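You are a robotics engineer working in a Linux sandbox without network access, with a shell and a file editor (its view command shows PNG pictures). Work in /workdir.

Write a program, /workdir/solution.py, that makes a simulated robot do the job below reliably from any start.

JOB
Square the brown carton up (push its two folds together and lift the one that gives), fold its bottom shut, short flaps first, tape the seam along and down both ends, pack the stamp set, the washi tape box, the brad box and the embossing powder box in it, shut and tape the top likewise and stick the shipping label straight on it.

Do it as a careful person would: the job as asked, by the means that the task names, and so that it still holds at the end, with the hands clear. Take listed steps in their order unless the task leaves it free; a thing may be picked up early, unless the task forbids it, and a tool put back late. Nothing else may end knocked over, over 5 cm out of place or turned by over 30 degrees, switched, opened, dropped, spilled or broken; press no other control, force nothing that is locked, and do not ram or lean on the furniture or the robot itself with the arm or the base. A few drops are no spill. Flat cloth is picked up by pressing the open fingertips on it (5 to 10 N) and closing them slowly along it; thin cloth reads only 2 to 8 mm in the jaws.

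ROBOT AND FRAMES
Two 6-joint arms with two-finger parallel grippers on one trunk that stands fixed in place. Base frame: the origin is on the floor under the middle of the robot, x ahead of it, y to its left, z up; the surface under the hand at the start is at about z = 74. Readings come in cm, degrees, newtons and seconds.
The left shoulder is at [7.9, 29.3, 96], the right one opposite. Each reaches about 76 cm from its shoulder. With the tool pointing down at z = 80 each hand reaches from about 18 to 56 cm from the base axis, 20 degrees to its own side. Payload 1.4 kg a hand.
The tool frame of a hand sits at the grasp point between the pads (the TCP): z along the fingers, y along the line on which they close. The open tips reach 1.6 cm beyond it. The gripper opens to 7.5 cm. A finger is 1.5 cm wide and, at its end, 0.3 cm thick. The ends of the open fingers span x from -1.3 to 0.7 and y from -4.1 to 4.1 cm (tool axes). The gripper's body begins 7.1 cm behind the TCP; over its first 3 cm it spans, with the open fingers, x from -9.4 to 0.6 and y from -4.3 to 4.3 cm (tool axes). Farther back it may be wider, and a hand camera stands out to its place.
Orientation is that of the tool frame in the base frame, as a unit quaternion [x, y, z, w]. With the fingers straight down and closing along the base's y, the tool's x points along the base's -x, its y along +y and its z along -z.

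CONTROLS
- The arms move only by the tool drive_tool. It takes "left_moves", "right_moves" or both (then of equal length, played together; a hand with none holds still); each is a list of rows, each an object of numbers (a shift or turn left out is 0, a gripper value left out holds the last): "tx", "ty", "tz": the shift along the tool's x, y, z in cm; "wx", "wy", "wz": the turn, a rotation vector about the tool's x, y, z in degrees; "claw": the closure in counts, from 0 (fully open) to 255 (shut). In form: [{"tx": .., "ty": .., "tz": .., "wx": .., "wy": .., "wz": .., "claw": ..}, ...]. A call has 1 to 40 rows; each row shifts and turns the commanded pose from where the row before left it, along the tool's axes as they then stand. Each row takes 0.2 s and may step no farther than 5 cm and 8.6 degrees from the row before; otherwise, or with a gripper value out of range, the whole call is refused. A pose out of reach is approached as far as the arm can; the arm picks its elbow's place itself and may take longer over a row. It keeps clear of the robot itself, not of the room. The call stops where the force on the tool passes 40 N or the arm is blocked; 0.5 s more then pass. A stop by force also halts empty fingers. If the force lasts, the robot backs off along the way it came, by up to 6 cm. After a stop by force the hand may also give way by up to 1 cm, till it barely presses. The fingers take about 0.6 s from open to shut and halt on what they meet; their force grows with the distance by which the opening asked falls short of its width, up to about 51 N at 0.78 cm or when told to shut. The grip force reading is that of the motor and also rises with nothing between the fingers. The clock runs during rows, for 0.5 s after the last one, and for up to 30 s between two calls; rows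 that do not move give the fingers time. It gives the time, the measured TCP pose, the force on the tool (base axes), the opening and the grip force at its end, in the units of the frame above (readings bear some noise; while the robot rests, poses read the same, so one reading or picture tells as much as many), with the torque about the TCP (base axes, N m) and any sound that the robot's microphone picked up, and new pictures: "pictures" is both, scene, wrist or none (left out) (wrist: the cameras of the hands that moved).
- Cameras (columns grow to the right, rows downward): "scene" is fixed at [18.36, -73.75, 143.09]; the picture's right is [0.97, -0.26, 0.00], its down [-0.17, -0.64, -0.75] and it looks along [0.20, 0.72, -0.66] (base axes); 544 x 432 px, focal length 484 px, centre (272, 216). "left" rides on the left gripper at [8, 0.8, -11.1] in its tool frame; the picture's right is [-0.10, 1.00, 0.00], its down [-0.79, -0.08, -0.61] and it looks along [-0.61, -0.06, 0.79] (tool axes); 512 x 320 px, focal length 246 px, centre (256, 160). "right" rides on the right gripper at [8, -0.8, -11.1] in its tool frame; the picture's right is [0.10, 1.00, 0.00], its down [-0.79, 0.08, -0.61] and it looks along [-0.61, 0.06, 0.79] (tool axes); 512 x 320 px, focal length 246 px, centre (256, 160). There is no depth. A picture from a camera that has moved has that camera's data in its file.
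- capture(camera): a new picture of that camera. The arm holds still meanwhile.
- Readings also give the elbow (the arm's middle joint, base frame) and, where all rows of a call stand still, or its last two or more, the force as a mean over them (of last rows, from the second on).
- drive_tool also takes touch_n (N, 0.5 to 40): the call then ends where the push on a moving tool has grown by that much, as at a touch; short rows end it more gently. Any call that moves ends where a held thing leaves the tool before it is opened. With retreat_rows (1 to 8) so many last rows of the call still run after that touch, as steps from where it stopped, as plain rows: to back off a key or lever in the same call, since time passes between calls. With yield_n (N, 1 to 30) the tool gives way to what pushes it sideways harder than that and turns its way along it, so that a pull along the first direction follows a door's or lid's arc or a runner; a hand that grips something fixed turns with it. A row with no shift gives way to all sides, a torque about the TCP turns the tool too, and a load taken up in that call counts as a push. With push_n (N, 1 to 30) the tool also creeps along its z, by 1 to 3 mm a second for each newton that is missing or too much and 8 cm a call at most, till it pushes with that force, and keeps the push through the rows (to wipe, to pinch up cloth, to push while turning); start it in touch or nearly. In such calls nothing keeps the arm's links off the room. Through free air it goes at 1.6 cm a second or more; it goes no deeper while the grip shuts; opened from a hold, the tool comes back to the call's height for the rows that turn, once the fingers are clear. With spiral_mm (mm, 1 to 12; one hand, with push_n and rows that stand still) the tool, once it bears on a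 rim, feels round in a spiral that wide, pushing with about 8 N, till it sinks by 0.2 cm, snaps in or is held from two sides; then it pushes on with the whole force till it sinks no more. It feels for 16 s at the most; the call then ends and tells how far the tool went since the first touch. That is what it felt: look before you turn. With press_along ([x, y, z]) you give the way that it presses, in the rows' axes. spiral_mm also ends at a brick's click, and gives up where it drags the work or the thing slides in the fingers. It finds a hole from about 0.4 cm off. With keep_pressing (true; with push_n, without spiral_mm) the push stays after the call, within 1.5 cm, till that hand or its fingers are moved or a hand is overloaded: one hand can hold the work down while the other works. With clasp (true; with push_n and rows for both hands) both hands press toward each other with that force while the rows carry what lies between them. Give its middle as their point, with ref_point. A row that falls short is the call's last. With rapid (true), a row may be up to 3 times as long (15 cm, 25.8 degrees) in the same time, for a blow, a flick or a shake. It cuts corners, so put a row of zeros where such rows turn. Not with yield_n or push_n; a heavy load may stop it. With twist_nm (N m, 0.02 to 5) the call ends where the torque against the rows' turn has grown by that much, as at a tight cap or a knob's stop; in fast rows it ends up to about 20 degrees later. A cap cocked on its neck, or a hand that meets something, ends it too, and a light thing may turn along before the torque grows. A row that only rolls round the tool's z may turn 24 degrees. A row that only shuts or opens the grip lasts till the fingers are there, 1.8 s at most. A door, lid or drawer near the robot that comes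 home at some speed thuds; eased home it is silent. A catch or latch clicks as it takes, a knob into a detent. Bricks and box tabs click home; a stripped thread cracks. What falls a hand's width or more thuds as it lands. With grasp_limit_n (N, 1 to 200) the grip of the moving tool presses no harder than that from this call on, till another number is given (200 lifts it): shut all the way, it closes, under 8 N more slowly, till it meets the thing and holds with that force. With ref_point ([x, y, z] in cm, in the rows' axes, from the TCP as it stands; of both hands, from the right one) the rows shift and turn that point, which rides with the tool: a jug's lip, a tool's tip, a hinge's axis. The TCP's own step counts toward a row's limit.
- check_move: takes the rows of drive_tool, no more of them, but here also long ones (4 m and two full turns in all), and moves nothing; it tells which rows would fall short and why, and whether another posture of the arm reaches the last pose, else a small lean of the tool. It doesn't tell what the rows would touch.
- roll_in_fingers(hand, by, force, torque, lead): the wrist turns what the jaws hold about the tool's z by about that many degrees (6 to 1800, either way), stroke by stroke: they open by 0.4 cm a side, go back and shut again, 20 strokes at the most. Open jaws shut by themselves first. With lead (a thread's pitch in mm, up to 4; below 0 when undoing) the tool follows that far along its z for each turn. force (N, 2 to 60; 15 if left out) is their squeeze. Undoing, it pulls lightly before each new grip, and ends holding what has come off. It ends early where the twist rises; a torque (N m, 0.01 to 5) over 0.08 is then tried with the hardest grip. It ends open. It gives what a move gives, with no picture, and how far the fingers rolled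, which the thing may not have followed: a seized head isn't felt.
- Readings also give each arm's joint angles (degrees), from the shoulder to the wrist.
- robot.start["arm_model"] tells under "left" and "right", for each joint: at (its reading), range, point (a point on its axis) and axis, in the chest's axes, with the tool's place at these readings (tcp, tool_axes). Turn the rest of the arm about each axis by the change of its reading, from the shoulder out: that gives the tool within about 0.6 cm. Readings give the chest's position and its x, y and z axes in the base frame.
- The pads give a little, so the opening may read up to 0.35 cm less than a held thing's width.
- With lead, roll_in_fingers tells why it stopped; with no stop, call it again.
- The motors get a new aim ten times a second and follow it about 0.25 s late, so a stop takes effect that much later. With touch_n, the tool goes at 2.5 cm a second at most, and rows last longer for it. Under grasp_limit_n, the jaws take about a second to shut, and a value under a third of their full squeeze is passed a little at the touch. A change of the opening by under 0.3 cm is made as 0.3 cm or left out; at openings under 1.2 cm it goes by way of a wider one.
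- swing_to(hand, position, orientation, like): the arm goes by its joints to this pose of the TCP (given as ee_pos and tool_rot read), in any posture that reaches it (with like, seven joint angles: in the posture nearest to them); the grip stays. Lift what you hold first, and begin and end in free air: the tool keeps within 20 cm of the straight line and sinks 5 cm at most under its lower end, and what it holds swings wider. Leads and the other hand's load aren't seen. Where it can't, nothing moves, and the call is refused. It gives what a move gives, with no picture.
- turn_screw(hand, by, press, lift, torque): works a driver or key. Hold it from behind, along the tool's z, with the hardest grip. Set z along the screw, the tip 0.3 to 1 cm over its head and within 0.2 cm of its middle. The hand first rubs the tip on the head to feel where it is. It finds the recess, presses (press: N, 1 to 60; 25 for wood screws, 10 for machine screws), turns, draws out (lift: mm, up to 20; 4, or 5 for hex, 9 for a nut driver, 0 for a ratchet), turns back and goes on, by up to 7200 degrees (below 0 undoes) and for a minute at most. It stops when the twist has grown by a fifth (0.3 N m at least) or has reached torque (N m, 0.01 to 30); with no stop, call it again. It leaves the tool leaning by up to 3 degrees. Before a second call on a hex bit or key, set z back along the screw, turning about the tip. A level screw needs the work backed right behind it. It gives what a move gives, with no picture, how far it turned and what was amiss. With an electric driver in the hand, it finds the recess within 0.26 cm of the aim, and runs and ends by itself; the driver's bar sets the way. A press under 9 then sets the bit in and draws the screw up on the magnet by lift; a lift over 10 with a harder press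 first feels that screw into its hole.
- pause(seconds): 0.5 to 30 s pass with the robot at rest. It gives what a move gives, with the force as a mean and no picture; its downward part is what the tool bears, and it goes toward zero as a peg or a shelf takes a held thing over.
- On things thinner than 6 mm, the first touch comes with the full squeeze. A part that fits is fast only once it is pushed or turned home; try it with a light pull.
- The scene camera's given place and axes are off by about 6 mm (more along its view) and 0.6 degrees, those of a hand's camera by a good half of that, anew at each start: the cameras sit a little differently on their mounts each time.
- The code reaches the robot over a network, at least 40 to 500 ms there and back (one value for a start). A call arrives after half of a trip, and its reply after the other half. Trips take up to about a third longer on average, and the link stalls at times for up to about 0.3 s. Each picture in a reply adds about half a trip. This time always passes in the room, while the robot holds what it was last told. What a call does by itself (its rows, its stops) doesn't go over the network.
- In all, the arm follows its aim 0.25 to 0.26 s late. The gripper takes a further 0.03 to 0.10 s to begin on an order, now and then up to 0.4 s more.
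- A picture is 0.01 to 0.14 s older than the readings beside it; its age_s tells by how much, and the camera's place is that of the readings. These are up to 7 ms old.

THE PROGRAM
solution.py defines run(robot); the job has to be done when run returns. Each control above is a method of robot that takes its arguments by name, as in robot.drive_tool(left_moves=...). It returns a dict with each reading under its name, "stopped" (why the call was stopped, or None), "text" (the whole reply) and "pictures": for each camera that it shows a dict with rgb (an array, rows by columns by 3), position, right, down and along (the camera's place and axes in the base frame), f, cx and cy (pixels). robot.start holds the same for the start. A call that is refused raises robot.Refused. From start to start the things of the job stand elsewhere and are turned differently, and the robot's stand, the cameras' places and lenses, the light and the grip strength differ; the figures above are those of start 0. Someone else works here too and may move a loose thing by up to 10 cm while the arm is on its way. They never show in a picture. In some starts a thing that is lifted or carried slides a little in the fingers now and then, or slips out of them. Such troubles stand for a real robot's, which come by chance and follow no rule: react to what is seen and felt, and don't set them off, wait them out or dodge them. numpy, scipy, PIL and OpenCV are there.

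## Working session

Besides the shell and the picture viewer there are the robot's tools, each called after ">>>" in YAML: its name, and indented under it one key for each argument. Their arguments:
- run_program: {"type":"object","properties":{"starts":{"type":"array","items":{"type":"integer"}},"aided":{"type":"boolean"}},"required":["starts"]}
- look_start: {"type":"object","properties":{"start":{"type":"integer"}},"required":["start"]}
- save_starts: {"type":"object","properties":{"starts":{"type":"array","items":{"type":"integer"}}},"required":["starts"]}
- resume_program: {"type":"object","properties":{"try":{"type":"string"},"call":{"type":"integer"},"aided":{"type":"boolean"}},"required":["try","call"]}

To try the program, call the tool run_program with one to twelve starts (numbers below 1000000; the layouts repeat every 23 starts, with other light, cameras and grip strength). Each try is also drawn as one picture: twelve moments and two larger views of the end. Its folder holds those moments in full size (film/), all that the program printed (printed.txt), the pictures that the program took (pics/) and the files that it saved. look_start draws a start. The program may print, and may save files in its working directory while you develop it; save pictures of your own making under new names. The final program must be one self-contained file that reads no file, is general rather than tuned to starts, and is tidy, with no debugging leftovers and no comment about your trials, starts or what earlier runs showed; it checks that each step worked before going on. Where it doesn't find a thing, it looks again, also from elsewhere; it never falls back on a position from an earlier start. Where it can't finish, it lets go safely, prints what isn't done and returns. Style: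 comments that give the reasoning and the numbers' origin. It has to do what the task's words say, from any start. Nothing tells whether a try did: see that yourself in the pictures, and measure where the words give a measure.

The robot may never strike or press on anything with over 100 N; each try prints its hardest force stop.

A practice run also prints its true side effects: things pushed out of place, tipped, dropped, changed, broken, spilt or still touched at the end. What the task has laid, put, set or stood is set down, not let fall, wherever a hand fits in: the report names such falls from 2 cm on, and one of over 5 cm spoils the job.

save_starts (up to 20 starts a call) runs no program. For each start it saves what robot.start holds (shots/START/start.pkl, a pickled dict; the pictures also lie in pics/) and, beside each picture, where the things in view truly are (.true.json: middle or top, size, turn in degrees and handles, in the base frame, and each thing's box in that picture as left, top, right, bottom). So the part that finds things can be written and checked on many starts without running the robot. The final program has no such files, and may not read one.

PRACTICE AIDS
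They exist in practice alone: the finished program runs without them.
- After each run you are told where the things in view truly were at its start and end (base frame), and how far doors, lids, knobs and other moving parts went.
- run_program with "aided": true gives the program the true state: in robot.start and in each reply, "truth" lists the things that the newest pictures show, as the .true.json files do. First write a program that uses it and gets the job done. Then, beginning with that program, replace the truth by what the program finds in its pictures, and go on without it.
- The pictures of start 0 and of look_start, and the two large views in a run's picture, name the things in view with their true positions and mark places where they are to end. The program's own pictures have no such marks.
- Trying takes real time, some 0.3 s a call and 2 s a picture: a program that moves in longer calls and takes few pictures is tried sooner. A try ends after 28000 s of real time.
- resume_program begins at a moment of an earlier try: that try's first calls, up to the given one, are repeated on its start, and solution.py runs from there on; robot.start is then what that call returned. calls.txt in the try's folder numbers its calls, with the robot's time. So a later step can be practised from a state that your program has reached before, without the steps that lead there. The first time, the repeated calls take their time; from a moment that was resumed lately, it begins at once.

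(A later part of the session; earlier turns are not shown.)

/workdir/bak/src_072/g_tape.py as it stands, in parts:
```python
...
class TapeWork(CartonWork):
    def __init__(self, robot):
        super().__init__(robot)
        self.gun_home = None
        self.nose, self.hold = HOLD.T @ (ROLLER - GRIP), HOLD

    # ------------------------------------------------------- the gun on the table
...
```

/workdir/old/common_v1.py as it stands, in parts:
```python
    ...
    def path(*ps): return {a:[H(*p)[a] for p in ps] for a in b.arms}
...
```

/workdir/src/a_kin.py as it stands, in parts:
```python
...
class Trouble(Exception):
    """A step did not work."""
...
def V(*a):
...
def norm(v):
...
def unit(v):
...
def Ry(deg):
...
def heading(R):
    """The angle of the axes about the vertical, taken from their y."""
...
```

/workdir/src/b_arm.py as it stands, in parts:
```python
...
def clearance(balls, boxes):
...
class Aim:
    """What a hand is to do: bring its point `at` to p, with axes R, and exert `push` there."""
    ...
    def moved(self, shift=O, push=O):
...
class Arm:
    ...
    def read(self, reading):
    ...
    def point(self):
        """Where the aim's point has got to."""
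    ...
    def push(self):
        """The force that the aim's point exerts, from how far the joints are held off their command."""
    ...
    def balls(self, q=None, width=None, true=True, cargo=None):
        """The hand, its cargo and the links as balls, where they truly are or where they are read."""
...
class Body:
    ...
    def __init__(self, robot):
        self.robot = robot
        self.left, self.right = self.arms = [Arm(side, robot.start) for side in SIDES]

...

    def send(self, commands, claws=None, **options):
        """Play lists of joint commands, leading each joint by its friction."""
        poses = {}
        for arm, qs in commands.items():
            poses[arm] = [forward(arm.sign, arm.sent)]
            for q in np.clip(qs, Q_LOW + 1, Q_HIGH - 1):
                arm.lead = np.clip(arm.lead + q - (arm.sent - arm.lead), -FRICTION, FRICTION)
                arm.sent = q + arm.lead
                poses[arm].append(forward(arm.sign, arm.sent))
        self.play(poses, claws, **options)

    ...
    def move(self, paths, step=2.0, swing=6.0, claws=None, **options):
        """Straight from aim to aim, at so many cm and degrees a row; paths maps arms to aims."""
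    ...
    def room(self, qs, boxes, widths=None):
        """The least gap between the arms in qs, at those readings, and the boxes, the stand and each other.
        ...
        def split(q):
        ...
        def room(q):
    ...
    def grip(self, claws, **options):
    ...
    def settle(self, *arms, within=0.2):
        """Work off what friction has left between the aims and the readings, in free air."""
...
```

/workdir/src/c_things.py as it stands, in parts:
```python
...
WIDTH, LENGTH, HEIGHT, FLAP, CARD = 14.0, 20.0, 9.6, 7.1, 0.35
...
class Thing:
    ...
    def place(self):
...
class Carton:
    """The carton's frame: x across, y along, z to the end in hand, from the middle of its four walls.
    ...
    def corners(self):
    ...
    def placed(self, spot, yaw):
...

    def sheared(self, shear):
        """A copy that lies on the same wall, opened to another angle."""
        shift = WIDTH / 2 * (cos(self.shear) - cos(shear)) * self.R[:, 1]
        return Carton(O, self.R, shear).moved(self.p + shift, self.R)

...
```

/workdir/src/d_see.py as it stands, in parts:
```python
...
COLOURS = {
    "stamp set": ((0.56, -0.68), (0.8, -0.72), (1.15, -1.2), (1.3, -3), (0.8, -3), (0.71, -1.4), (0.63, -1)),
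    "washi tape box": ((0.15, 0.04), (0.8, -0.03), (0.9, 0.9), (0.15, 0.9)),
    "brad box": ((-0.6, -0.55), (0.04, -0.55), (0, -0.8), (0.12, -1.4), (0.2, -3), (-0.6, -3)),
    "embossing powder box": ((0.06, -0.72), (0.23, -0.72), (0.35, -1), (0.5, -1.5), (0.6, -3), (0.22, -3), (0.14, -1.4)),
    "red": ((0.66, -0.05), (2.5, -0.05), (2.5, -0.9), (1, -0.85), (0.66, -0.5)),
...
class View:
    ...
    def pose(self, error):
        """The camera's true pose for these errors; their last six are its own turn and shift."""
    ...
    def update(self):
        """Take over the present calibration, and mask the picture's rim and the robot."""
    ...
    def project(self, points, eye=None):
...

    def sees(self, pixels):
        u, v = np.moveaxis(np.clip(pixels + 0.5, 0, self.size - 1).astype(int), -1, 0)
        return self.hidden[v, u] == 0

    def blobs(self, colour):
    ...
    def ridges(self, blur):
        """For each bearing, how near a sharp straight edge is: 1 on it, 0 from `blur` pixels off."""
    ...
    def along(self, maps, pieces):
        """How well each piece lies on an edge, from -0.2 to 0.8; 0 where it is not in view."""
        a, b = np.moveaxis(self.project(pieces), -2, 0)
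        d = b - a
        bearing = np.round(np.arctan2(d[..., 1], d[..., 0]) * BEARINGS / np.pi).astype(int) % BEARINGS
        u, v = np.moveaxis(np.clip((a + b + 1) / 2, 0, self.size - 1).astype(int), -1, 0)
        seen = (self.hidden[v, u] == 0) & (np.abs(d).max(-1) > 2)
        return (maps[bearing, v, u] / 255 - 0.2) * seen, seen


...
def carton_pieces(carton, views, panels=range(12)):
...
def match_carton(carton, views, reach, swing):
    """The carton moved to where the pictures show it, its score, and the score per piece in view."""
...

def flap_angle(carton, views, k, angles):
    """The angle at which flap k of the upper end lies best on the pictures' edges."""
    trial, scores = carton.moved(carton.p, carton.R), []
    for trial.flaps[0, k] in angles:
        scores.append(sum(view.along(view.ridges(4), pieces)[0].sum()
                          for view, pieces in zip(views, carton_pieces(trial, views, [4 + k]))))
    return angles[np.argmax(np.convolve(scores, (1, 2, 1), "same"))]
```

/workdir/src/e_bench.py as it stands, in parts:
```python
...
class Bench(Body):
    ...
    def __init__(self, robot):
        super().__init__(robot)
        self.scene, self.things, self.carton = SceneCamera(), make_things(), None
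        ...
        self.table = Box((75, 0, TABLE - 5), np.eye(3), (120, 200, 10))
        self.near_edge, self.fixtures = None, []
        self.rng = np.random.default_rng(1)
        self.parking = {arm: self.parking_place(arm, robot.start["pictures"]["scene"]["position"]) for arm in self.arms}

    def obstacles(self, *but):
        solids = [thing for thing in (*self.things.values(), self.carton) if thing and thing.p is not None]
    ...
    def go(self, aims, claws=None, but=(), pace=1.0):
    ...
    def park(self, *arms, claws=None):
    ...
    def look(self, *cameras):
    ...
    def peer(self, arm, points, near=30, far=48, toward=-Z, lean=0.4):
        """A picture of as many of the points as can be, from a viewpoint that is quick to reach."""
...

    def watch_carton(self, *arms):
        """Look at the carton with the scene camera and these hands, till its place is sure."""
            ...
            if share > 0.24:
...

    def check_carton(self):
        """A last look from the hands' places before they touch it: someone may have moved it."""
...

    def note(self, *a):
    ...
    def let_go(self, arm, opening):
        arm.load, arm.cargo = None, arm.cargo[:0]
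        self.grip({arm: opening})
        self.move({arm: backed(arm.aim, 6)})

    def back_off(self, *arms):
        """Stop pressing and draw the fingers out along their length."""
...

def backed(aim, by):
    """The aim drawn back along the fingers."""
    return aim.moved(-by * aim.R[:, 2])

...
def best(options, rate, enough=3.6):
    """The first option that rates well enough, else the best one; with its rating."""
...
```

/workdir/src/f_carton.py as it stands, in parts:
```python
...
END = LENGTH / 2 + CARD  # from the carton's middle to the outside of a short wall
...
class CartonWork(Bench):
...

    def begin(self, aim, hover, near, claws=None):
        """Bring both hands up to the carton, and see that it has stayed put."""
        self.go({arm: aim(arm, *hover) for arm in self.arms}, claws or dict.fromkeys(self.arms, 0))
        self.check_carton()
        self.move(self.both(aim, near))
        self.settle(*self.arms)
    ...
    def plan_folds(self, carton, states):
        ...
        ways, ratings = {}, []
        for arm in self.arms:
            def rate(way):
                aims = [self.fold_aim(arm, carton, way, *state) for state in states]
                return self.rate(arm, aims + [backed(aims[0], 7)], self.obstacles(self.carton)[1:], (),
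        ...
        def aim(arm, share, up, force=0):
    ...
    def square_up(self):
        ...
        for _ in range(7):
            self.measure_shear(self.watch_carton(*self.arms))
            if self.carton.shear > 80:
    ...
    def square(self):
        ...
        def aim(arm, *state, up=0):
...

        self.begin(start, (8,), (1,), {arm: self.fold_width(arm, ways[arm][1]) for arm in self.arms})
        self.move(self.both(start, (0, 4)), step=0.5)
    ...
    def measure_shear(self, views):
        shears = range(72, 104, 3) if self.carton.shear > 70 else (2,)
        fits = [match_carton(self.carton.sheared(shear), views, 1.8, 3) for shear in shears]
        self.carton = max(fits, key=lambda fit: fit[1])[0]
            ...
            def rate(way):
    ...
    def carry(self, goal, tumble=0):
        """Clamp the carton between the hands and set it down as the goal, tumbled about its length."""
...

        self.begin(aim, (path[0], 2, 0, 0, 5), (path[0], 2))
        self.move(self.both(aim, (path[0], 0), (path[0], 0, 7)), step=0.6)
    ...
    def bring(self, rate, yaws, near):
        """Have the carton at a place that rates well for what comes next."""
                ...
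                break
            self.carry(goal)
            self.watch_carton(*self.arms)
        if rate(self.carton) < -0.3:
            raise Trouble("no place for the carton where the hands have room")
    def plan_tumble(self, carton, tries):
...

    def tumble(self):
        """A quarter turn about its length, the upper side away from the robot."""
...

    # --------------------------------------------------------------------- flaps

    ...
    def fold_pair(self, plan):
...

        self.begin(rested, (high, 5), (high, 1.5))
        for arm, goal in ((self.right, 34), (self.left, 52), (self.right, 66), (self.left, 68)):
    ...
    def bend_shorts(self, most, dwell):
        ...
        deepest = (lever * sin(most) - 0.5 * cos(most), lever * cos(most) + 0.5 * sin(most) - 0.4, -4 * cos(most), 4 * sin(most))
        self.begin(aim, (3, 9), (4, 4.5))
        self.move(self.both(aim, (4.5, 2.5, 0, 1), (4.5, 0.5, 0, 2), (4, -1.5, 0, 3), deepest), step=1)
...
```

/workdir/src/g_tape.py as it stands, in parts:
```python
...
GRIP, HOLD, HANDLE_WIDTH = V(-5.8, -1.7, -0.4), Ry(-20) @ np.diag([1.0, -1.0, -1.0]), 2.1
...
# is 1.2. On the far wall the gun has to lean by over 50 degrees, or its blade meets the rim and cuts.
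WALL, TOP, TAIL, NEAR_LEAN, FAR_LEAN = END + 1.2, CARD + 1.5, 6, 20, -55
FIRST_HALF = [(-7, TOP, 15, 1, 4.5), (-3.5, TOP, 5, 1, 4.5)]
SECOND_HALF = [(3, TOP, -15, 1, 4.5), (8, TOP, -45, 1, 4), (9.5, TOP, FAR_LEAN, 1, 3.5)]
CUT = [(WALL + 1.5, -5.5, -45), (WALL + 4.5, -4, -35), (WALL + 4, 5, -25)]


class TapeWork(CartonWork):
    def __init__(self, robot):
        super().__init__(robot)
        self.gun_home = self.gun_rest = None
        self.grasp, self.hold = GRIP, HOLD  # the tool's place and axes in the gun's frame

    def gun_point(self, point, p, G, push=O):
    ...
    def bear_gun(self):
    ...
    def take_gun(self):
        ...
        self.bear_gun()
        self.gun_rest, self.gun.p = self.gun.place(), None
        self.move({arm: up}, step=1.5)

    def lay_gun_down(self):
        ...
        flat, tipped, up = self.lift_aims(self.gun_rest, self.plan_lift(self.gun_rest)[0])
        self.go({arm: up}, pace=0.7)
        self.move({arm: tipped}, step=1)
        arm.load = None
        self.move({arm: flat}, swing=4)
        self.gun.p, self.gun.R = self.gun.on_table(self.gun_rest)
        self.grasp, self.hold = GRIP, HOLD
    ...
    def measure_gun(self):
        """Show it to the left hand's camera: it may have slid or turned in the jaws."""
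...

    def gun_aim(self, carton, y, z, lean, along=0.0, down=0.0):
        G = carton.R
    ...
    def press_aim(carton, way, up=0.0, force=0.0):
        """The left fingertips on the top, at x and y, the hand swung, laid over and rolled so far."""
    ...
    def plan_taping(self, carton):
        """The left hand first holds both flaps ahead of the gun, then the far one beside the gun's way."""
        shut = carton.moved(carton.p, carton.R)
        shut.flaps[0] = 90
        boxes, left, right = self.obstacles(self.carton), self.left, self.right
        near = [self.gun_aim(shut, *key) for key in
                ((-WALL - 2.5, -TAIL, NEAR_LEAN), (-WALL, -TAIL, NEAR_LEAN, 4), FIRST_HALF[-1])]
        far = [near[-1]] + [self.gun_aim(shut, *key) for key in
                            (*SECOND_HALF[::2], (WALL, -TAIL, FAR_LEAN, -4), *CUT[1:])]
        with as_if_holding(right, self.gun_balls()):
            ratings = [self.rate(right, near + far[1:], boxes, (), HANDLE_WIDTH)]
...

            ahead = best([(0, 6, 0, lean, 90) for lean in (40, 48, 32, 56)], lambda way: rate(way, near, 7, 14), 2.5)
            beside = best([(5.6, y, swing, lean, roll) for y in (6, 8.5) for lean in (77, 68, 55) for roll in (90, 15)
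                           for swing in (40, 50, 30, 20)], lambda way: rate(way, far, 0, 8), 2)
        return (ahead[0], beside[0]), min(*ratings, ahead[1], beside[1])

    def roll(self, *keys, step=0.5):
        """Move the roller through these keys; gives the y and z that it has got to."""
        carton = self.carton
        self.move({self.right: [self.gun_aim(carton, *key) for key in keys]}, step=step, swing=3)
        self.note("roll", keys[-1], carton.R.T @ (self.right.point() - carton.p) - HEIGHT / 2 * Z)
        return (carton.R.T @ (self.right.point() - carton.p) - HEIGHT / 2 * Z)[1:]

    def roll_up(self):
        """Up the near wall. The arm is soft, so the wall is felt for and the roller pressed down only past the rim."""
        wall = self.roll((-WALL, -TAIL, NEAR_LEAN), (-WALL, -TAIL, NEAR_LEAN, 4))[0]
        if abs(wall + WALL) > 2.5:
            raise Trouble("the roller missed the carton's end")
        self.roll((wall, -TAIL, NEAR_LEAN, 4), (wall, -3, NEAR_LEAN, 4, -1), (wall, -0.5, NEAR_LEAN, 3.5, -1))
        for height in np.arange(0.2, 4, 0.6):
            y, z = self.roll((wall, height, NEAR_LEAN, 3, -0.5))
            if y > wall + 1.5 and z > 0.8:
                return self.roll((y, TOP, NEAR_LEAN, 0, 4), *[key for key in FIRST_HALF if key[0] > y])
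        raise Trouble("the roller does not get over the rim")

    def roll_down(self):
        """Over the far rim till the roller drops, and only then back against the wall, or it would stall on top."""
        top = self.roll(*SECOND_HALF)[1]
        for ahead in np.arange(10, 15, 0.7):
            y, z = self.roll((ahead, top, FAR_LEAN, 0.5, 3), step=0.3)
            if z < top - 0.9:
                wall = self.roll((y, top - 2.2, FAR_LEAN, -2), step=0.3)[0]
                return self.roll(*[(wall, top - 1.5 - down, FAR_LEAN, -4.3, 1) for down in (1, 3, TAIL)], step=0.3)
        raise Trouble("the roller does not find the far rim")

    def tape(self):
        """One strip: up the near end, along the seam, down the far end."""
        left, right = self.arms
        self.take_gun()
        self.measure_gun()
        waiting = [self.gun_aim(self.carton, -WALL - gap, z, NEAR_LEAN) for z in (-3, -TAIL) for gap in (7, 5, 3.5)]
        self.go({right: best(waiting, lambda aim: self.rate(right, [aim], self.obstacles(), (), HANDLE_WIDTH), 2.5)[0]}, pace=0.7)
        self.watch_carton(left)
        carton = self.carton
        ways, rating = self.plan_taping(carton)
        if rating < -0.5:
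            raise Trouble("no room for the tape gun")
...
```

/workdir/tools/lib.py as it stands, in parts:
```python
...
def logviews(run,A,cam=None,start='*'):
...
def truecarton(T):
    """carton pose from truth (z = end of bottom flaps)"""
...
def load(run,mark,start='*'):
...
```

```bash
cd /workdir && cp -r src bak/src_082 && python - <<'E'
import re
def sub(f,a,b,n=1):
    s=open(f).read(); assert s.count(a)>=1,(f,a); 
    if n==1: assert s.count(a)==1,(f,a,s.count(a))
    open(f,'w').write(s.replace(a,b))
def between(f,a,b,new):
    s=open(f).read(); i=s.index(a); j=s.index(b,i) if b else len(s); open(f,'w').write(s[:i]+new+s[j:])
open('tools/ed.py','w').write('''def sub(f,a,b,n=1):
    f='/workdir/src/'+f if '/' not in f else f
    s=open(f).read(); assert s.count(a)>=1,(f,a)
    if n==1: assert s.count(a)==1,(f,a,s.count(a))
    open(f,'w').write(s.replace(a,b))
def between(f,a,b,new):
    f='/workdir/src/'+f if '/' not in f else f
    s=open(f).read(); i=s.index(a); j=s.index(b,i) if b else len(s); open(f,'w').write(s[:i]+new+s[j:])
''')
f='src/b_arm.py'
sub(f,'''        self.robot = robot
        self.left,''','''        self.robot, self.heard = robot, []
        self.left,''')
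sub(f,'''    def send(self,''','''    def read(self, reply):
        for arm in self.arms:
            arm.read(reply)
        for line in reply["text"].splitlines():
            if line.startswith("heard:"):
                self.heard += [sound.strip() for sound in line[len("heard:"):].split(",")]

    def pause(self, seconds):
        self.read(self.robot.pause(seconds=seconds))

    def send(self,''')
sub(f,'''            for arm in self.arms:
                arm.read(reply)
            if reply["stopped"]''','''            self.read(reply)
            if reply["stopped"]''')
f='src/f_carton.py'
s=open(f).read(); s=re.sub(r'self\.robot\.pause\(seconds=([^\n]*)\)\n',r'self.pause(\1)\n',s); open(f,'w').write(s)

f='src/d_see.py'
sub(f,'''    def sees(self, pixels):
        u, v = np.moveaxis(np.clip(pixels + 0.5, 0, self.size - 1).astype(int), -1, 0)
        return self.hidden[v, u] == 0
''','''    def index(self, pixels):
        u, v = np.moveaxis(np.clip(pixels + 0.5, 0, self.size - 1).astype(int), -1, 0)
        return v, u

    def sees(self, pixels):
        return self.hidden[self.index(pixels)] == 0

    def shows(self, colour, points):
        """Which of the points are in view and of that colour."""
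        pixels = self.project(points)
        return self.sees(pixels) & (self.colours[self.index(pixels)] == list(COLOURS).index(colour) + 1)
''')
sub(f,'''        u, v = np.moveaxis(np.clip((a + b + 1) / 2, 0, self.size - 1).astype(int), -1, 0)
''','''        v, u = self.index((a + b) / 2)
''')
between(f,'def flap_angle',None,'''def flap_angle(carton, views, k, reach):
    """The angle at which flap k of the upper end lies best on the pictures' edges; unseen, it stays as it is."""
    trial, before, scores = carton.moved(carton.p, carton.R), carton.flaps[0, k], []
    angles = np.arange(max(before - reach, -45), min(before + reach, 108 if k % 2 else 90) + 1, 3)
    for trial.flaps[0, k] in angles:
        scores.append(sum(view.along(view.ridges(4), pieces)[0].sum()
                          for view, pieces in zip(views, carton_pieces(trial, views, [4 + k]))))
    return angles[np.argmax(np.convolve(np.pad(scores, 1, "edge"), (1, 2, 1), "valid") - np.abs(angles - before) / 8)]
''')

f='src/e_bench.py'
sub(f,'''        self.near_edge, self.fixtures = None, []
''','''        self.near_edge, self.fixtures = None, []
        self.watched = False  # whether the carton has been looked at since it was last touched
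        self.doubts = []  # the other shapes in which a step that went wrong may have left it
        self.put_back = None  # how to get rid of what a hand holds
''')
between(f,'    def watch_carton(self, *arms):','    def check_carton','''    def watch_carton(self, *arms, views=()):
        """Look at the carton with the scene camera and these hands, till its place and its flaps are sure."""
        for attempt in range(4):
            if attempt or not views:
                views = sum((self.peer(arm, self.carton.corners(), 30 + 4 * attempt, 48) for arm in arms), [])
            views = views + self.look(self.scene)
            near = match_carton(self.carton, views, 2, 8)
            wide = max((match_carton(shape, views, 13 + 3 * attempt, 40) for shape in (self.carton, *self.doubts)),
                       key=lambda fit: fit[1])
            carton, _, share = wide if wide[1] > 1.15 * near[1] else near
            if carton.R[2, 2] > 0.9:
                for reach in (150, 15) if self.doubts else (15,):
                    for k in range(4):
                        carton.flaps[0, k] = flap_angle(carton, views, k, reach)
                    carton, _, share = match_carton(carton, views, 0.9, 3)
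            self.note("watch", carton, share, carton.flaps[0])
            if share > 0.24:
                self.carton, self.doubts, self.watched = carton, [], True
                return views
        raise Trouble("cannot make out the carton")

    def know_carton(self):
        if not self.watched:
            self.watch_carton(*self.arms)

''')
between(f,'    def back_off(self','\n\ndef backed','''    def back_off(self, arm):
        """Stop pressing and draw the fingers out into free air, by the way that has the most room."""
        for _ in range(3):
            p, R = arm.pose()
            ways = [Aim(p + back * R[:, 2] + up * Z, R, O) for back, up in ((-5, 3), (-5, 0), (0, 5), (-2, 2), (-2, 0))]
            with contextlib.suppress(Stopped):
                self.move({arm: max(ways, key=lambda aim: self.rate(arm, [aim], self.obstacles(), (), arm.width))}, step=1.2)
            if clearance(arm.balls(), self.obstacles()) > 2.5:
                return

    def recover(self):
        """After a step went wrong: hands clear and empty, and nothing about the carton taken for granted."""
        self.watched = False
        for arm in self.arms:
            if clearance(arm.balls(), self.obstacles()) < 4 or arm.aim.push.any():
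                self.back_off(arm)
        if self.put_back:
            self.put_back()
        self.park(*self.arms)

    def retry(self, step, times=4):
        """Run a step, which begins by seeing how things stand, again if it goes wrong."""
        for attempt in range(times):
            try:
                if attempt:
                    self.recover()
                return step()
            except Trouble as trouble:
                if attempt == times - 1:
                    raise
                print("Trying again:", trouble)
''')
sub(f,'''        arm.load, arm.cargo = None, arm.cargo[:0]
        self.grip({arm: opening})''','''        arm.load, arm.cargo, self.put_back = None, arm.cargo[:0], None
        self.grip({arm: opening})''')
E
sed -n 1,200p tools/world.py
```

```text
# planning-only dry run over layouts: world.py 0-22 [from_step] [-v]
exec(open('/workdir/tools/lib.py').read())
import sys
LAY=json.load(open('/workdir/tools/layouts.json')); VERB='-v' in sys.argv
def fmt(a):
    if isinstance(a,Carton): return 'C(%.0f,%.0f,%.0f)'%(*a.p[:2],heading(a.R))
    if isinstance(a,Thing): return a.name[:5]
    if isinstance(a,(float,np.floating)): return '%.1f'%a
    if isinstance(a,np.ndarray): return str(np.round(a,1).tolist())
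    if isinstance(a,(tuple,list)): return '('+' '.join(map(fmt,a))+')'
    return str(a)
SHOW=os.environ.get('SHOW','bring').split(',')
class Rb:
    def pause(s,**k): pass
class Dry(Job):
    def note(s,*a):
        if a[0] in SHOW or VERB: s.out.append(' '.join(map(fmt,a)))
    def survey(s):
        L=s.L
        for k,x in L['things'].items(): t=s.things[k]; t.p,t.R=t.on_table(V(*x))
        if s.label.R[0,0]<0: s.label.R=s.label.R@Rz(180)
        s.gun.p,s.gun.R=s.gun.on_table(V(37.4+L['dx'],-46.9+L['dy'],10))
        s.carton=Carton(O,Ry(-90),2).placed(L['flat'][:2],L['flat'][2]); s.fixtures=[]
        s.near_edge=16+L['dx']
        s.fixtures=[Box(V(L['leaf'],-18.4+L['dy'],TABLE)+share*V(14.6,0,26.5)+10*X,np.eye(3),(21,43,3.4)) for share in np.linspace(.06,.95,8)]
        s.park(*s.arms,claws=dict.fromkeys(s.arms,0))
    def look(s,*c): s.pics+=len(c); return []
    def watch(s,t,arm): s.peer(arm,t.p[None],24,38)
    def watch_carton(s,*arms):
        for a in arms: s.peer(a,s.carton.corners(),30,48)
    def check_carton(s): s.pics+=3
    def confirm(s,t,a): s.expect=HANDLE_WIDTH if t is s.gun else 0 if t is s.label else t.solids[0][1][1]
    def measure_shear(s,v): pass
    def measure_gun(s):
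        try: Job.measure_gun(s)
        except Trouble as e:
            if 'sit well' not in str(e): raise
    def drag(s,g): s.out.append('drag '+fmt(g)); Job.drag(s,g)
    def play(s,poses,claws=None,**k):
        s.calls+=1; s.rows+=len(next(iter(poses.values())))
        for arm,P in poses.items():
            m=min(min((q-Q_LOW).min(),(Q_HIGH-q).min(),8*sp) for q,sp in (inverse(arm.sign,*x) for x in P))
            if m<1.05: s.out.append('!!margin %s %.1f %s'%(arm.side,m,'.'.join(f.name for f in traceback.extract_stack()[-5:-2])))
            arm.q=arm.joints(arm.aim)[0]; arm.reading=arm.q.copy()
            if claws and arm in claws:
                arm.width=claws[arm] or s.expect*(traceback.extract_stack()[-3].name=='seize')
        r=s.room({a:a.q for a in poses},s.fixtures)
        if r<0.3: s.out.append('!!room %.1f %s'%(r,'.'.join(f.name for f in traceback.extract_stack()[-5:-2])))
def mk(n):
    r=Rb(); r.start=pickle.load(open(f'/workdir/shots/{n}/start.pkl','rb')); b=Dry(r); b.L=LAY[str(n)]; b.out=[]; b.calls=b.rows=b.pics=b.expect=0
    return b
def empty():
    b=mk(13); b.survey(); b.fixtures=[]; b.carton=None
    for t in b.things.values(): t.p=None
    return b
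def grid(f,yaws,xs=range(50,29,-2),ys=range(-2,-31,-2)):
    print('   '+'  '.join(('yaw %d'%a).ljust(len(ys)) for a in yaws),' y',ys[0],'..',ys[-1])
    for x in xs:
        print(x,'  '.join(''.join('.' if r<0 else str(int(r)) for r in (f(x,y,a) for y in ys)) for a in yaws))
def go(n):
    b=mk(n)
    t0=time.time(); ok=True
    for name,step in b.steps():
        t=time.time()
        try: step()
        except Trouble as e: b.out.append('FAIL %s: %s %s'%(name,e,[f.name for f in traceback.extract_tb(e.__traceback__)[1:]])); ok=False; break
        except Exception: b.out.append(traceback.format_exc()[-260:]); ok=False; break
        if time.time()-t>8: b.out.append('%s %.0fs'%(name,time.time()-t))
        if name==STOP: break
    return '%d %s %.0fs calls %d rows %d pics %d | '%(n,'ok' if ok else 'BAD',time.time()-t0,b.calls,b.rows,b.pics)+' | '.join(dict.fromkeys(b.out))
STOP=([a for a in sys.argv[2:] if a[0]!='-']+[None])[0]
if __name__=='__main__':
    from multiprocessing import Pool
    ns=list(range(23)) if sys.argv[1]=='all' else list(map(int,sys.argv[1].split(',')))
    with Pool(2) as p:
        for o in p.imap(go,ns): print(o,flush=True)
```

```bash
cd /workdir && export OMP_NUM_THREADS=1 OPENBLAS_NUM_THREADS=1 && ls runs | sed -n 63,83p | tr '\n' ' '; cat > /tmp/t3.py <<'E'
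import sys; sys.path.insert(0,'/workdir/tools')
exec(open('/workdir/tools/lib.py').read())
rng=np.random.default_rng(0)
for run in sys.argv[1:]:
  b=load('072','over'); T={}; G=[]
  for v in logviews(run,b.arms,b.scene):
    T.update(v.truth); G=(G+[v])[-3:]
    if [g.cam for g in G]!=['left','right','scene'] or 'brown carton left wall' not in T or 'brown carton right wall' not in T: continue
    try: p,R=truecarton(T)
    except KeyError: continue
    if abs(R[2,2])<.9: continue
    e='bottom' if R[2,2]>0 else 'top'
    if R[2,2]<0: R=R@Ry(180)
    c=Carton(p,R).placed(p,heading(R)); tr=[]
    try:
      for k,d in enumerate((X,Y,-X,-Y)):
        w=max(('left','right','front','back'),key=lambda w:(V(*T['brown carton %s %s flap'%(w,e)]['centre'])-p)@R@d); tr.append(T['brown carton %s %s flap'%(w,e)]['now'])
    except KeyError: continue
    c.flaps[1]=90*(e=='top'); tr=V(*tr); out=[]
    for init in (tr,np.clip(tr+rng.uniform(-45,45,4),-25,90)):
        c.flaps[0]=init; t0=time.time(); d=match_carton(c,G,2,8)[0]
        for reach in (150,15):
            for k in range(4): d.flaps[0,k]=flap_angle(d,G,k,reach)
            d,_,share=match_carton(d,G,.9,3)
        out+=[np.round(d.flaps[0]-tr).astype(int),'%.2f'%share]
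    print(run,v.n,np.round(tr).astype(int),*out,'%.1fs'%(time.time()-t0))
E
python /tmp/t3.py 067 072 073 074 075 076 079 080 2>&1 | tail -40
```

```text
062_start2 063_start17 063_start2 063_start4 064_start13 065_start13 066_start13 067_start13 068_start13 069_start13 070_start13 071_start13 072_start13 073_start13 074_start13 075_start13 076_start13 077_start13 078_start13 079_start13 080_start13 067 169 [  6  96  20 100] [  0   0 -17  -1] 0.44 [ -9   0 -17  -1] 0.42 1.8s
067 230 [53 96 53 99] [1 3 1 3] 0.38 [1 3 1 3] 0.38 1.8s
072 281 [91 96 91 99] [-19 -66 -25  -6] 0.35 [ -19  -66  -25 -108] 0.32 1.9s
072 294 [91 96 91 99] [-1 -6 -1 -9] 0.27 [ -1 -45 -52  -9] 0.26 1.9s
072 302 [91 96 91 99] [-34 -57 -31   0] 0.35 [-34   3 -34   0] 0.35 1.7s
072 332 [0 1 1 0] [18 26  2 48] 0.14 [-30 -37   5  -3] 0.13 1.7s
072 340 [0 1 1 0] [ 0 -1 -1  0] 0.39 [ 0 -1  2 -3] 0.39 1.6s
073 350 [0 1 1 0] [24 -4 -1 21] 0.21 [24  5 -1 21] 0.21 1.4s
073 358 [0 1 1 0] [ 0 -4 -1  0] 0.42 [ 0 -1 -1  0] 0.42 1.5s
073 371 [  0 -24   1 -26] [ 0 -3 -1 -1] 0.45 [ 0 -3 -1 -1] 0.44 1.7s
075 584 [ 1  5  0 81] [ -1 -32   0   6] 0.35 [ -1 -32   0   6] 0.35 1.6s
076 596 [ 1 94  0 94] [ -1   5   0 -16] 0.31 [ -1   8  -3 -88] 0.31 1.6s
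076 604 [ 1 52  0 52] [-1 -2  0 -1] 0.47 [-1 -2  0 -1] 0.47 1.7s
076 612 [  1 151   0 142] [ -1 -96   0 -87] 0.42 [  -4  -97    0 -142] 0.38 1.5s
076 621 [ 1 95  0 86] [-1  4  0  1] 0.45 [-1  1  0  1] 0.45 1.8s
076 661 [87 95 90 91] [-30   4 -87  -7] 0.48 [-27 -23 -90 -16] 0.40 1.5s
076 669 [52 95 53 87] [ -1   1 -11   9] 0.38 [ -1   1 -11  12] 0.38 1.6s
```

```bash
cd /workdir && python - <<'E'
exec(open('tools/ed.py').read())
sub('e_bench.py','''            if carton.R[2, 2] > 0.9:
                for reach in (150, 15) if self.doubts else (15,):
                    for k in range(4):
                        carton.flaps[0, k] = flap_angle(carton, views, k, reach)
                    carton, _, share = match_carton(carton, views, 0.9, 3)
            self.note("watch", carton, share, carton.flaps[0])
            if share > 0.24:
                self.carton, self.doubts, self.watched = carton, [], True
                return views
''','''            self.note("watch", carton, share, carton.flaps[0])
            if share > 0.24:
                self.carton, self.doubts, self.watched = carton, [], views
                return views
''')
sub('e_bench.py','''        if not self.watched:
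            self.watch_carton(*self.arms)
''','''        """The pictures of the carton as it stands now."""
        return self.watched or self.watch_carton(*self.arms)
''')
sub('e_bench.py','''        self.watched = False  # whether the carton has been looked at since it was last touched
''','''        self.watched = []  # pictures of the carton taken since it was last touched
''')
sub('e_bench.py','        self.watched = False\n','        self.watched = []\n')
sub('d_see.py','def flap_angle(carton, views, k, reach):','def flap_angle(carton, views, k):')
sub('d_see.py','np.arange(max(before - reach, -45), min(before + reach, 108 if k % 2 else 90) + 1, 3)','np.arange(-45, 109 if k % 2 else 70, 3)')
sub('c_things.py','''    def sheared(self, shear):''','''    def folded(self, first, *angles):
        """A copy with the upper long flaps (first = 0) or short flaps (1) at these angles."""
        other = self.moved(self.p, self.R)
        other.flaps[0, first::2] = angles
        return other

    def sheared(self, shear):''')
f='f_carton.py'
sub(f,'''    def begin(self, aim, hover, near, claws=None):
        """Bring both hands up to the carton, and see that it has stayed put."""
        self.go({arm: aim(arm, *hover) for arm in self.arms}, claws or dict.fromkeys(self.arms, 0))
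        self.check_carton()
''','''    def begin(self, aim, hover, near, outcomes=(), claws=None):
        """Bring both hands up to the carton and see that it has stayed put; it may be left in any of the outcomes."""
        self.go({arm: aim(arm, *hover) for arm in self.arms}, claws or dict.fromkeys(self.arms, 0))
        self.check_carton()
        self.watched, self.doubts = [], list(outcomes)
''')
sub(f,'self.measure_shear(self.watch_carton(*self.arms))','self.measure_shear(self.know_carton())')
sub(f,'''        self.begin(start, (8,), (1,), {arm:''','''        self.begin(start, (8,), (1,), map(carton.sheared, (2, 25, 50, 70, 87)), {arm:''')
sub(f,'''        shears = range(72, 104, 3) if self.carton.shear > 70 else (2,)
''','''        shears = np.arange(-15, 16, 3) + self.carton.shear if self.carton.shear > 20 else (2,)
''')
sub(f,'''        self.begin(aim, (path[0], 2, 0, 0, 5), (path[0], 2))''','''        self.begin(aim, (path[0], 2, 0, 0, 5), (path[0], 2), (self.carton, goal))''')
sub(f,'''        for _ in range(3):
            here = rate(self.carton)
''','''        for _ in range(3):
            self.know_carton()
            here = rate(self.carton)
''')
sub(f,'''            self.carry(goal)
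            self.watch_carton(*self.arms)
        if rate''','''            self.carry(goal)
        self.know_carton()
        if rate''')
between(f,'    def tumble(self):','    # --------------------------------------------------------------------- flaps','''    def upend(self):
        """Quarter turns about its length, the upper side away from the robot, till the end in hand is up."""
        for _ in range(6):
            self.know_carton()
            if self.carton.R[2, 2] > 0.9:
                return
            self.bring(lambda carton: self.plan_tumble(carton, 2)[1], (-5, -15, 5), V(40, -14))
            self.carry(self.plan_tumble(self.carton, 12)[0] or self.carton, 90)
        raise Trouble("the carton does not stand on its end")

''')
sub(f,'''        self.begin(rested, (high, 5), (high, 1.5))''','''        self.begin(rested, (high, 5), (high, 1.5), [carton.folded(int(short), *pair) for pair in itertools.product((15, 50), repeat=2)])''')
sub(f,'''        self.begin(aim, (3, 9), (4, 4.5))''','''        self.begin(aim, (3, 9), (4, 4.5), [carton.folded(1, 60, 60)])''')

f='g_tape.py'
sub(f,'''        self.grasp, self.hold = GRIP, HOLD  # the tool's place and axes in the gun's frame
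''','''        self.hold = HOLD  # the tool's axes in the gun's frame
        self.steer = 0.0  # how far beside the seam the roller is sent, so that it runs on it
        self.strips = 0
''')
s=open('src/'+f).read().replace('        self.grasp, self.hold = GRIP, HOLD\n','        self.hold = HOLD\n').replace('self.grasp','GRIP'); open('src/'+f,'w').write(s)
between(f,'WALL, TOP, TAIL','\n\nclass TapeWork','''WALL, TOP, TAIL, NEAR_LEAN, FAR_LEAN = END + 1.2, CARD + 1.5, 6, 20, -55
FIRST_HALF = [(-7, 15), (-3.5, 5)]
SECOND_HALF = [(0, -5), (3, -15), (6, -33), (9.5, FAR_LEAN)]
CUT = [(WALL + 1.5, -5.5, -45), (WALL + 4.5, -4, -35), (WALL + 4, 5, -25)]
STICK, PRESS = 6, 15  # N: tape takes from about 4 on; the left hand keeps the carton from sliding away under that
BAND = np.linspace(V(10.3, -2, 0.1), V(13.1, -5.9, 0.1), 8)  # the middle of the tape between the roll and the roller
TAPE_WIDTH = 4.8
''')
sub(f,'''        self.gun_rest, self.gun.p = self.gun.place(), None
''','''        self.gun_rest, self.gun.p, self.put_back = self.gun.place(), None, self.lay_gun_down
''')
sub(f,'''        self.go({arm: up}, pace=0.7)
        self.move({arm: tipped}, step=1)
        arm.load = None
        self.move({arm: flat}, swing=4)
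''','''        if arm.width > HANDLE_WIDTH / 2:
            self.go({arm: up}, pace=0.7)
            self.move({arm: tipped}, step=1)
            arm.load = None
            self.move({arm: flat}, swing=4)
''')
between(f,'    def measure_gun','    def gun_aim','''    def measure_gun(self, views):
        """The gun turns in the jaws at times, and the roller has to keep within 1.4 cm of the seam.

        The band of tape is found in the same pictures as the carton, so the camera's own error cancels.
        """
        p, R = self.right.pose()
        across, angles = np.arange(-3.9, 4, 0.2), np.arange(-25, 25, 0.25)
        inside = np.abs(across) < TAPE_WIDTH / 2
        points = p + np.array([(BAND[:, None] + across[:, None] * Z - GRIP) @ (R @ HOLD.T @ Ry(a)).T for a in angles])
        scores = sum(view.shows("tape", points).mean(1) @ np.where(inside, 1, -1.5) for view in views) / inside.sum()
        if scores.max() < 0.4:
            raise Trouble("cannot see how the tape gun sits in the hand")
        angle = angles[scores > 0.85 * scores.max()].mean()
        self.hold = Ry(-angle) @ HOLD
        self.bear_gun()
        self.note("gun", angle, scores.max(), len(views))
        if abs(angle) > 12:
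            raise Trouble("the tape gun has turned in the jaws")

''')
sub(f,'''        shut = carton.moved(carton.p, carton.R)
        shut.flaps[0] = 90
''','''        shut = carton.folded(0, 90, 90)
''')
sub(f,'''        near = [self.gun_aim(shut, *key) for key in
                ((-WALL - 2.5, -TAIL, NEAR_LEAN), (-WALL, -TAIL, NEAR_LEAN, 4), FIRST_HALF[-1])]
        far = [near[-1]] + [self.gun_aim(shut, *key) for key in
                            (*SECOND_HALF[::2], (WALL, -TAIL, FAR_LEAN, -4), *CUT[1:])]
''','''        top = [(y, TOP, lean, 1, STICK) for y, lean in FIRST_HALF[-1:] + SECOND_HALF[1::2]]
        keys = [(-WALL - 2.5, -TAIL, NEAR_LEAN), (-WALL, -TAIL, NEAR_LEAN, STICK), *top, (WALL, -TAIL, FAR_LEAN, -STICK), *CUT[1:]]
        near, far = ([self.gun_aim(shut, *key) for key in part] for part in (keys[:3], keys[2:]))
''')
sub(f,'rate(way, near, 7, 14), 2.5)','rate(way, near, 7, PRESS), 2.5)')
sub(f,'rate(way, far, 0, 8), 2)','rate(way, far, 0, PRESS), 2)')
between(f,'    def roll(self',None,'''    def roll(self, *keys, step=0.5):
        """Move the roller through these keys; gives the y and z that it has got to."""
        carton, aside = self.carton, (0, 0, 0.7, -0.7)[self.strips % 4]
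        aims = [self.gun_aim(carton, *key) for key in keys]
        self.move({self.right: [aim.moved((self.steer + aside) * carton.R[:, 0], aim.push) for aim in aims]}, step=step, swing=3)
        x, y, z = carton.R.T @ (self.right.point() - carton.p) - HEIGHT / 2 * Z
        self.steer = np.clip(self.steer - 0.6 * (x - aside), -1, 1)
        self.note("roll", keys[-1], V(x, y, z))
        return y, z

    def roll_along(self, keys, y, z):
        """Along the top, from the height that the roller has been found at, so that it presses as much as told."""
        for goal, lean in keys:
            if goal > y:
                y, z = self.roll((goal, min(z, TOP + 0.5), lean, 1, STICK))
        return z

    def roll_up(self):
        """Up the near wall. The arm is soft, so the wall is felt for and the roller pressed down only past the rim."""
        wall = self.roll((-WALL, -TAIL, NEAR_LEAN), (-WALL, -TAIL, NEAR_LEAN, 4))[0]
        if abs(wall + WALL) > 2.5:
            raise Trouble("the roller missed the carton's end")
        for force in STICK + V(0, 1, 2):
            self.roll((wall, -TAIL, NEAR_LEAN, force))
            if "rip" in self.heard:
                break
        else:
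            raise Trouble("the tape does not take")
        self.roll((wall, -3, NEAR_LEAN, force, -1), (wall, -1, NEAR_LEAN, force, -1), (wall, -0.5, NEAR_LEAN, 4, -1))
        for height in np.arange(0.2, 4, 0.6):
            y, z = self.roll((wall, height, NEAR_LEAN, 3, -0.5))
            if y > wall + 1.5 and z > 0.8:
                return self.roll_along(FIRST_HALF, *self.roll((y, TOP, NEAR_LEAN, 0, STICK)))
        raise Trouble("the roller does not get over the rim")

    def roll_down(self, top):
        """Over the far rim till the roller drops, and only then back against the wall, or it would stall on top."""
        top = self.roll_along(SECOND_HALF, -END, top)
        for ahead in np.arange(10, 15, 0.7):
            y, z = self.roll((ahead, top, FAR_LEAN, 0.5, 3), step=0.3)
            if z < top - 0.9:
                wall = self.roll((y, top - 2.2, FAR_LEAN, -2.5), step=0.3)[0]
                self.roll((wall, top - 2.5, FAR_LEAN, -STICK, 1), (wall, top - 4.5, FAR_LEAN, -STICK, 1), step=0.3)
                before = len(self.heard)
                self.roll((wall, top - 1.5 - TAIL, FAR_LEAN, -STICK, 1), step=0.3)
                return "rip" in self.heard[before:]
        raise Trouble("the roller does not find the far rim")

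    def lay_strip(self):
        """Up the near end, along the seam, down the far end. Tape rips as it comes off the roll, and snaps at a gap."""
        left, right = self.arms
        waiting = [self.gun_aim(self.carton, -WALL - gap, z, NEAR_LEAN) for z in (1, -2, -5) for gap in (6, 4.5)]
        self.go({right: best(waiting, lambda aim: self.rate(right, [aim], self.obstacles(), (), HANDLE_WIDTH), 2.5)[0]}, pace=0.7)
        points = np.vstack([self.carton.corners()[::3], np.tile(right.point(), (12, 1))])
        views = sum((self.peer(left, points, 30, 46, unit(self.carton.R @ V(0, -slant, -1)), 0.2) for slant in (0.2, 0.7)), [])
        self.watch_carton(left, views=views)
        self.measure_gun(views)
        carton = self.carton
        ways, rating = self.plan_taping(carton)
        if rating < -0.5:
            raise Trouble("no room for the tape gun")
        ahead, beside = ways

        def press(way, *keys):
            self.move({left: [self.press_aim(carton, way, *key) for key in keys]}, step=0.8)
            self.note("press", carton.R.T @ (left.point() - left.aim.p))

        self.go({left: self.press_aim(carton, ahead, 8)}, {left: 7})
        self.check_carton()
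        self.watched, self.doubts = [], [carton.folded(0, 54, 54), carton.folded(0, 90, 90)]
        press(ahead, (6.5,), (3, 3), (0, 9), (0, PRESS))
        if left.point()[2] > left.aim.p[2] + 1.8:
            raise Trouble("the long flaps do not lie down")
        self.grip({left: 3.5})
        carton.flaps[0, ::2], self.heard, self.steer = 90, [], 0
        self.move({right: [self.gun_aim(carton, -WALL - gap, -TAIL, NEAR_LEAN) for gap in (4, 2.5)]})
        self.settle(right)
        top = self.roll_up()
        press(ahead, (0,), (4,))
        self.go({left: self.press_aim(carton, beside, 3)}, {left: 0})
        press(beside, (0,), (0, PRESS))
        whole = self.roll_down(top) and "snap" not in self.heard
        self.roll(*CUT)
        press(beside, (0,), (3,))
        self.park(left)
        if not whole:
            raise Trouble("the tape did not stick all the way")

    def bare_spots(self, views, path, normal):
        """How many points of a line on the carton look like the bare card beside it in every picture that has them."""
        carton, differences = self.carton, []
        for view in views:
            points = carton.p + (path[:, None] + np.outer((-4.2, -3.6, -1.2, -0.6, 0.6, 1.2, 3.6, 4.2), X)) @ carton.R.T
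            pixels = view.project(points)
            if unit(view.eye[0] - points.mean((0, 1))) @ carton.R @ normal > 0.3:
                shade = np.log(view.rgb[view.index(pixels)] + 4.0)
                beside = [np.linalg.norm(shade[:, 2:6].mean(1) - side.mean(1), axis=1) for side in (shade[:, :2], shade[:, 6:])]
                differences.append(np.where(view.sees(pixels).all(1), np.min(beside, axis=0), -1))
        self.note("bare", normal, *[str(np.round(10 * d).astype(int)) for d in differences])
        most = np.max(differences + [np.full(len(path), -1)], axis=0)
        return ((0 <= most) & (most < 0.17)).sum()

    def check_tape(self):
        """Look at the seam and at both ends."""
        carton, bare = self.carton, 0
        ends = {arm: V(0, arm.sign * END, HEIGHT / 2) - np.outer((1, 2, 3, 4), Z) for arm in self.arms}
        views = sum((self.peer(arm, carton.p + ends[arm] @ carton.R.T, 22, 44, unit(carton.R @ V(0, -arm.sign, -1)), 0.3)
                     for arm in self.arms), [])
        views += self.watch_carton(*self.arms)
        bare = self.bare_spots(views, V(0, 0, HEIGHT / 2 + CARD) + np.outer(np.arange(-9, 10), Y), Z)
        if bare + sum(self.bare_spots(views, ends[arm], arm.sign * Y) for arm in self.arms) > 1:
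            raise Trouble("there is a gap in the tape")

    def tape(self):
        self.bring(lambda carton: self.plan_taping(carton)[1], (35, 28, 42, 20), V(43, -18))
        self.take_gun()
        try:
            self.lay_strip()
            self.lay_gun_down()
            self.check_tape()
        except Trouble:
            self.strips += 1
            raise
        self.strips = 0
''')
E
```

```text
(no output)
```

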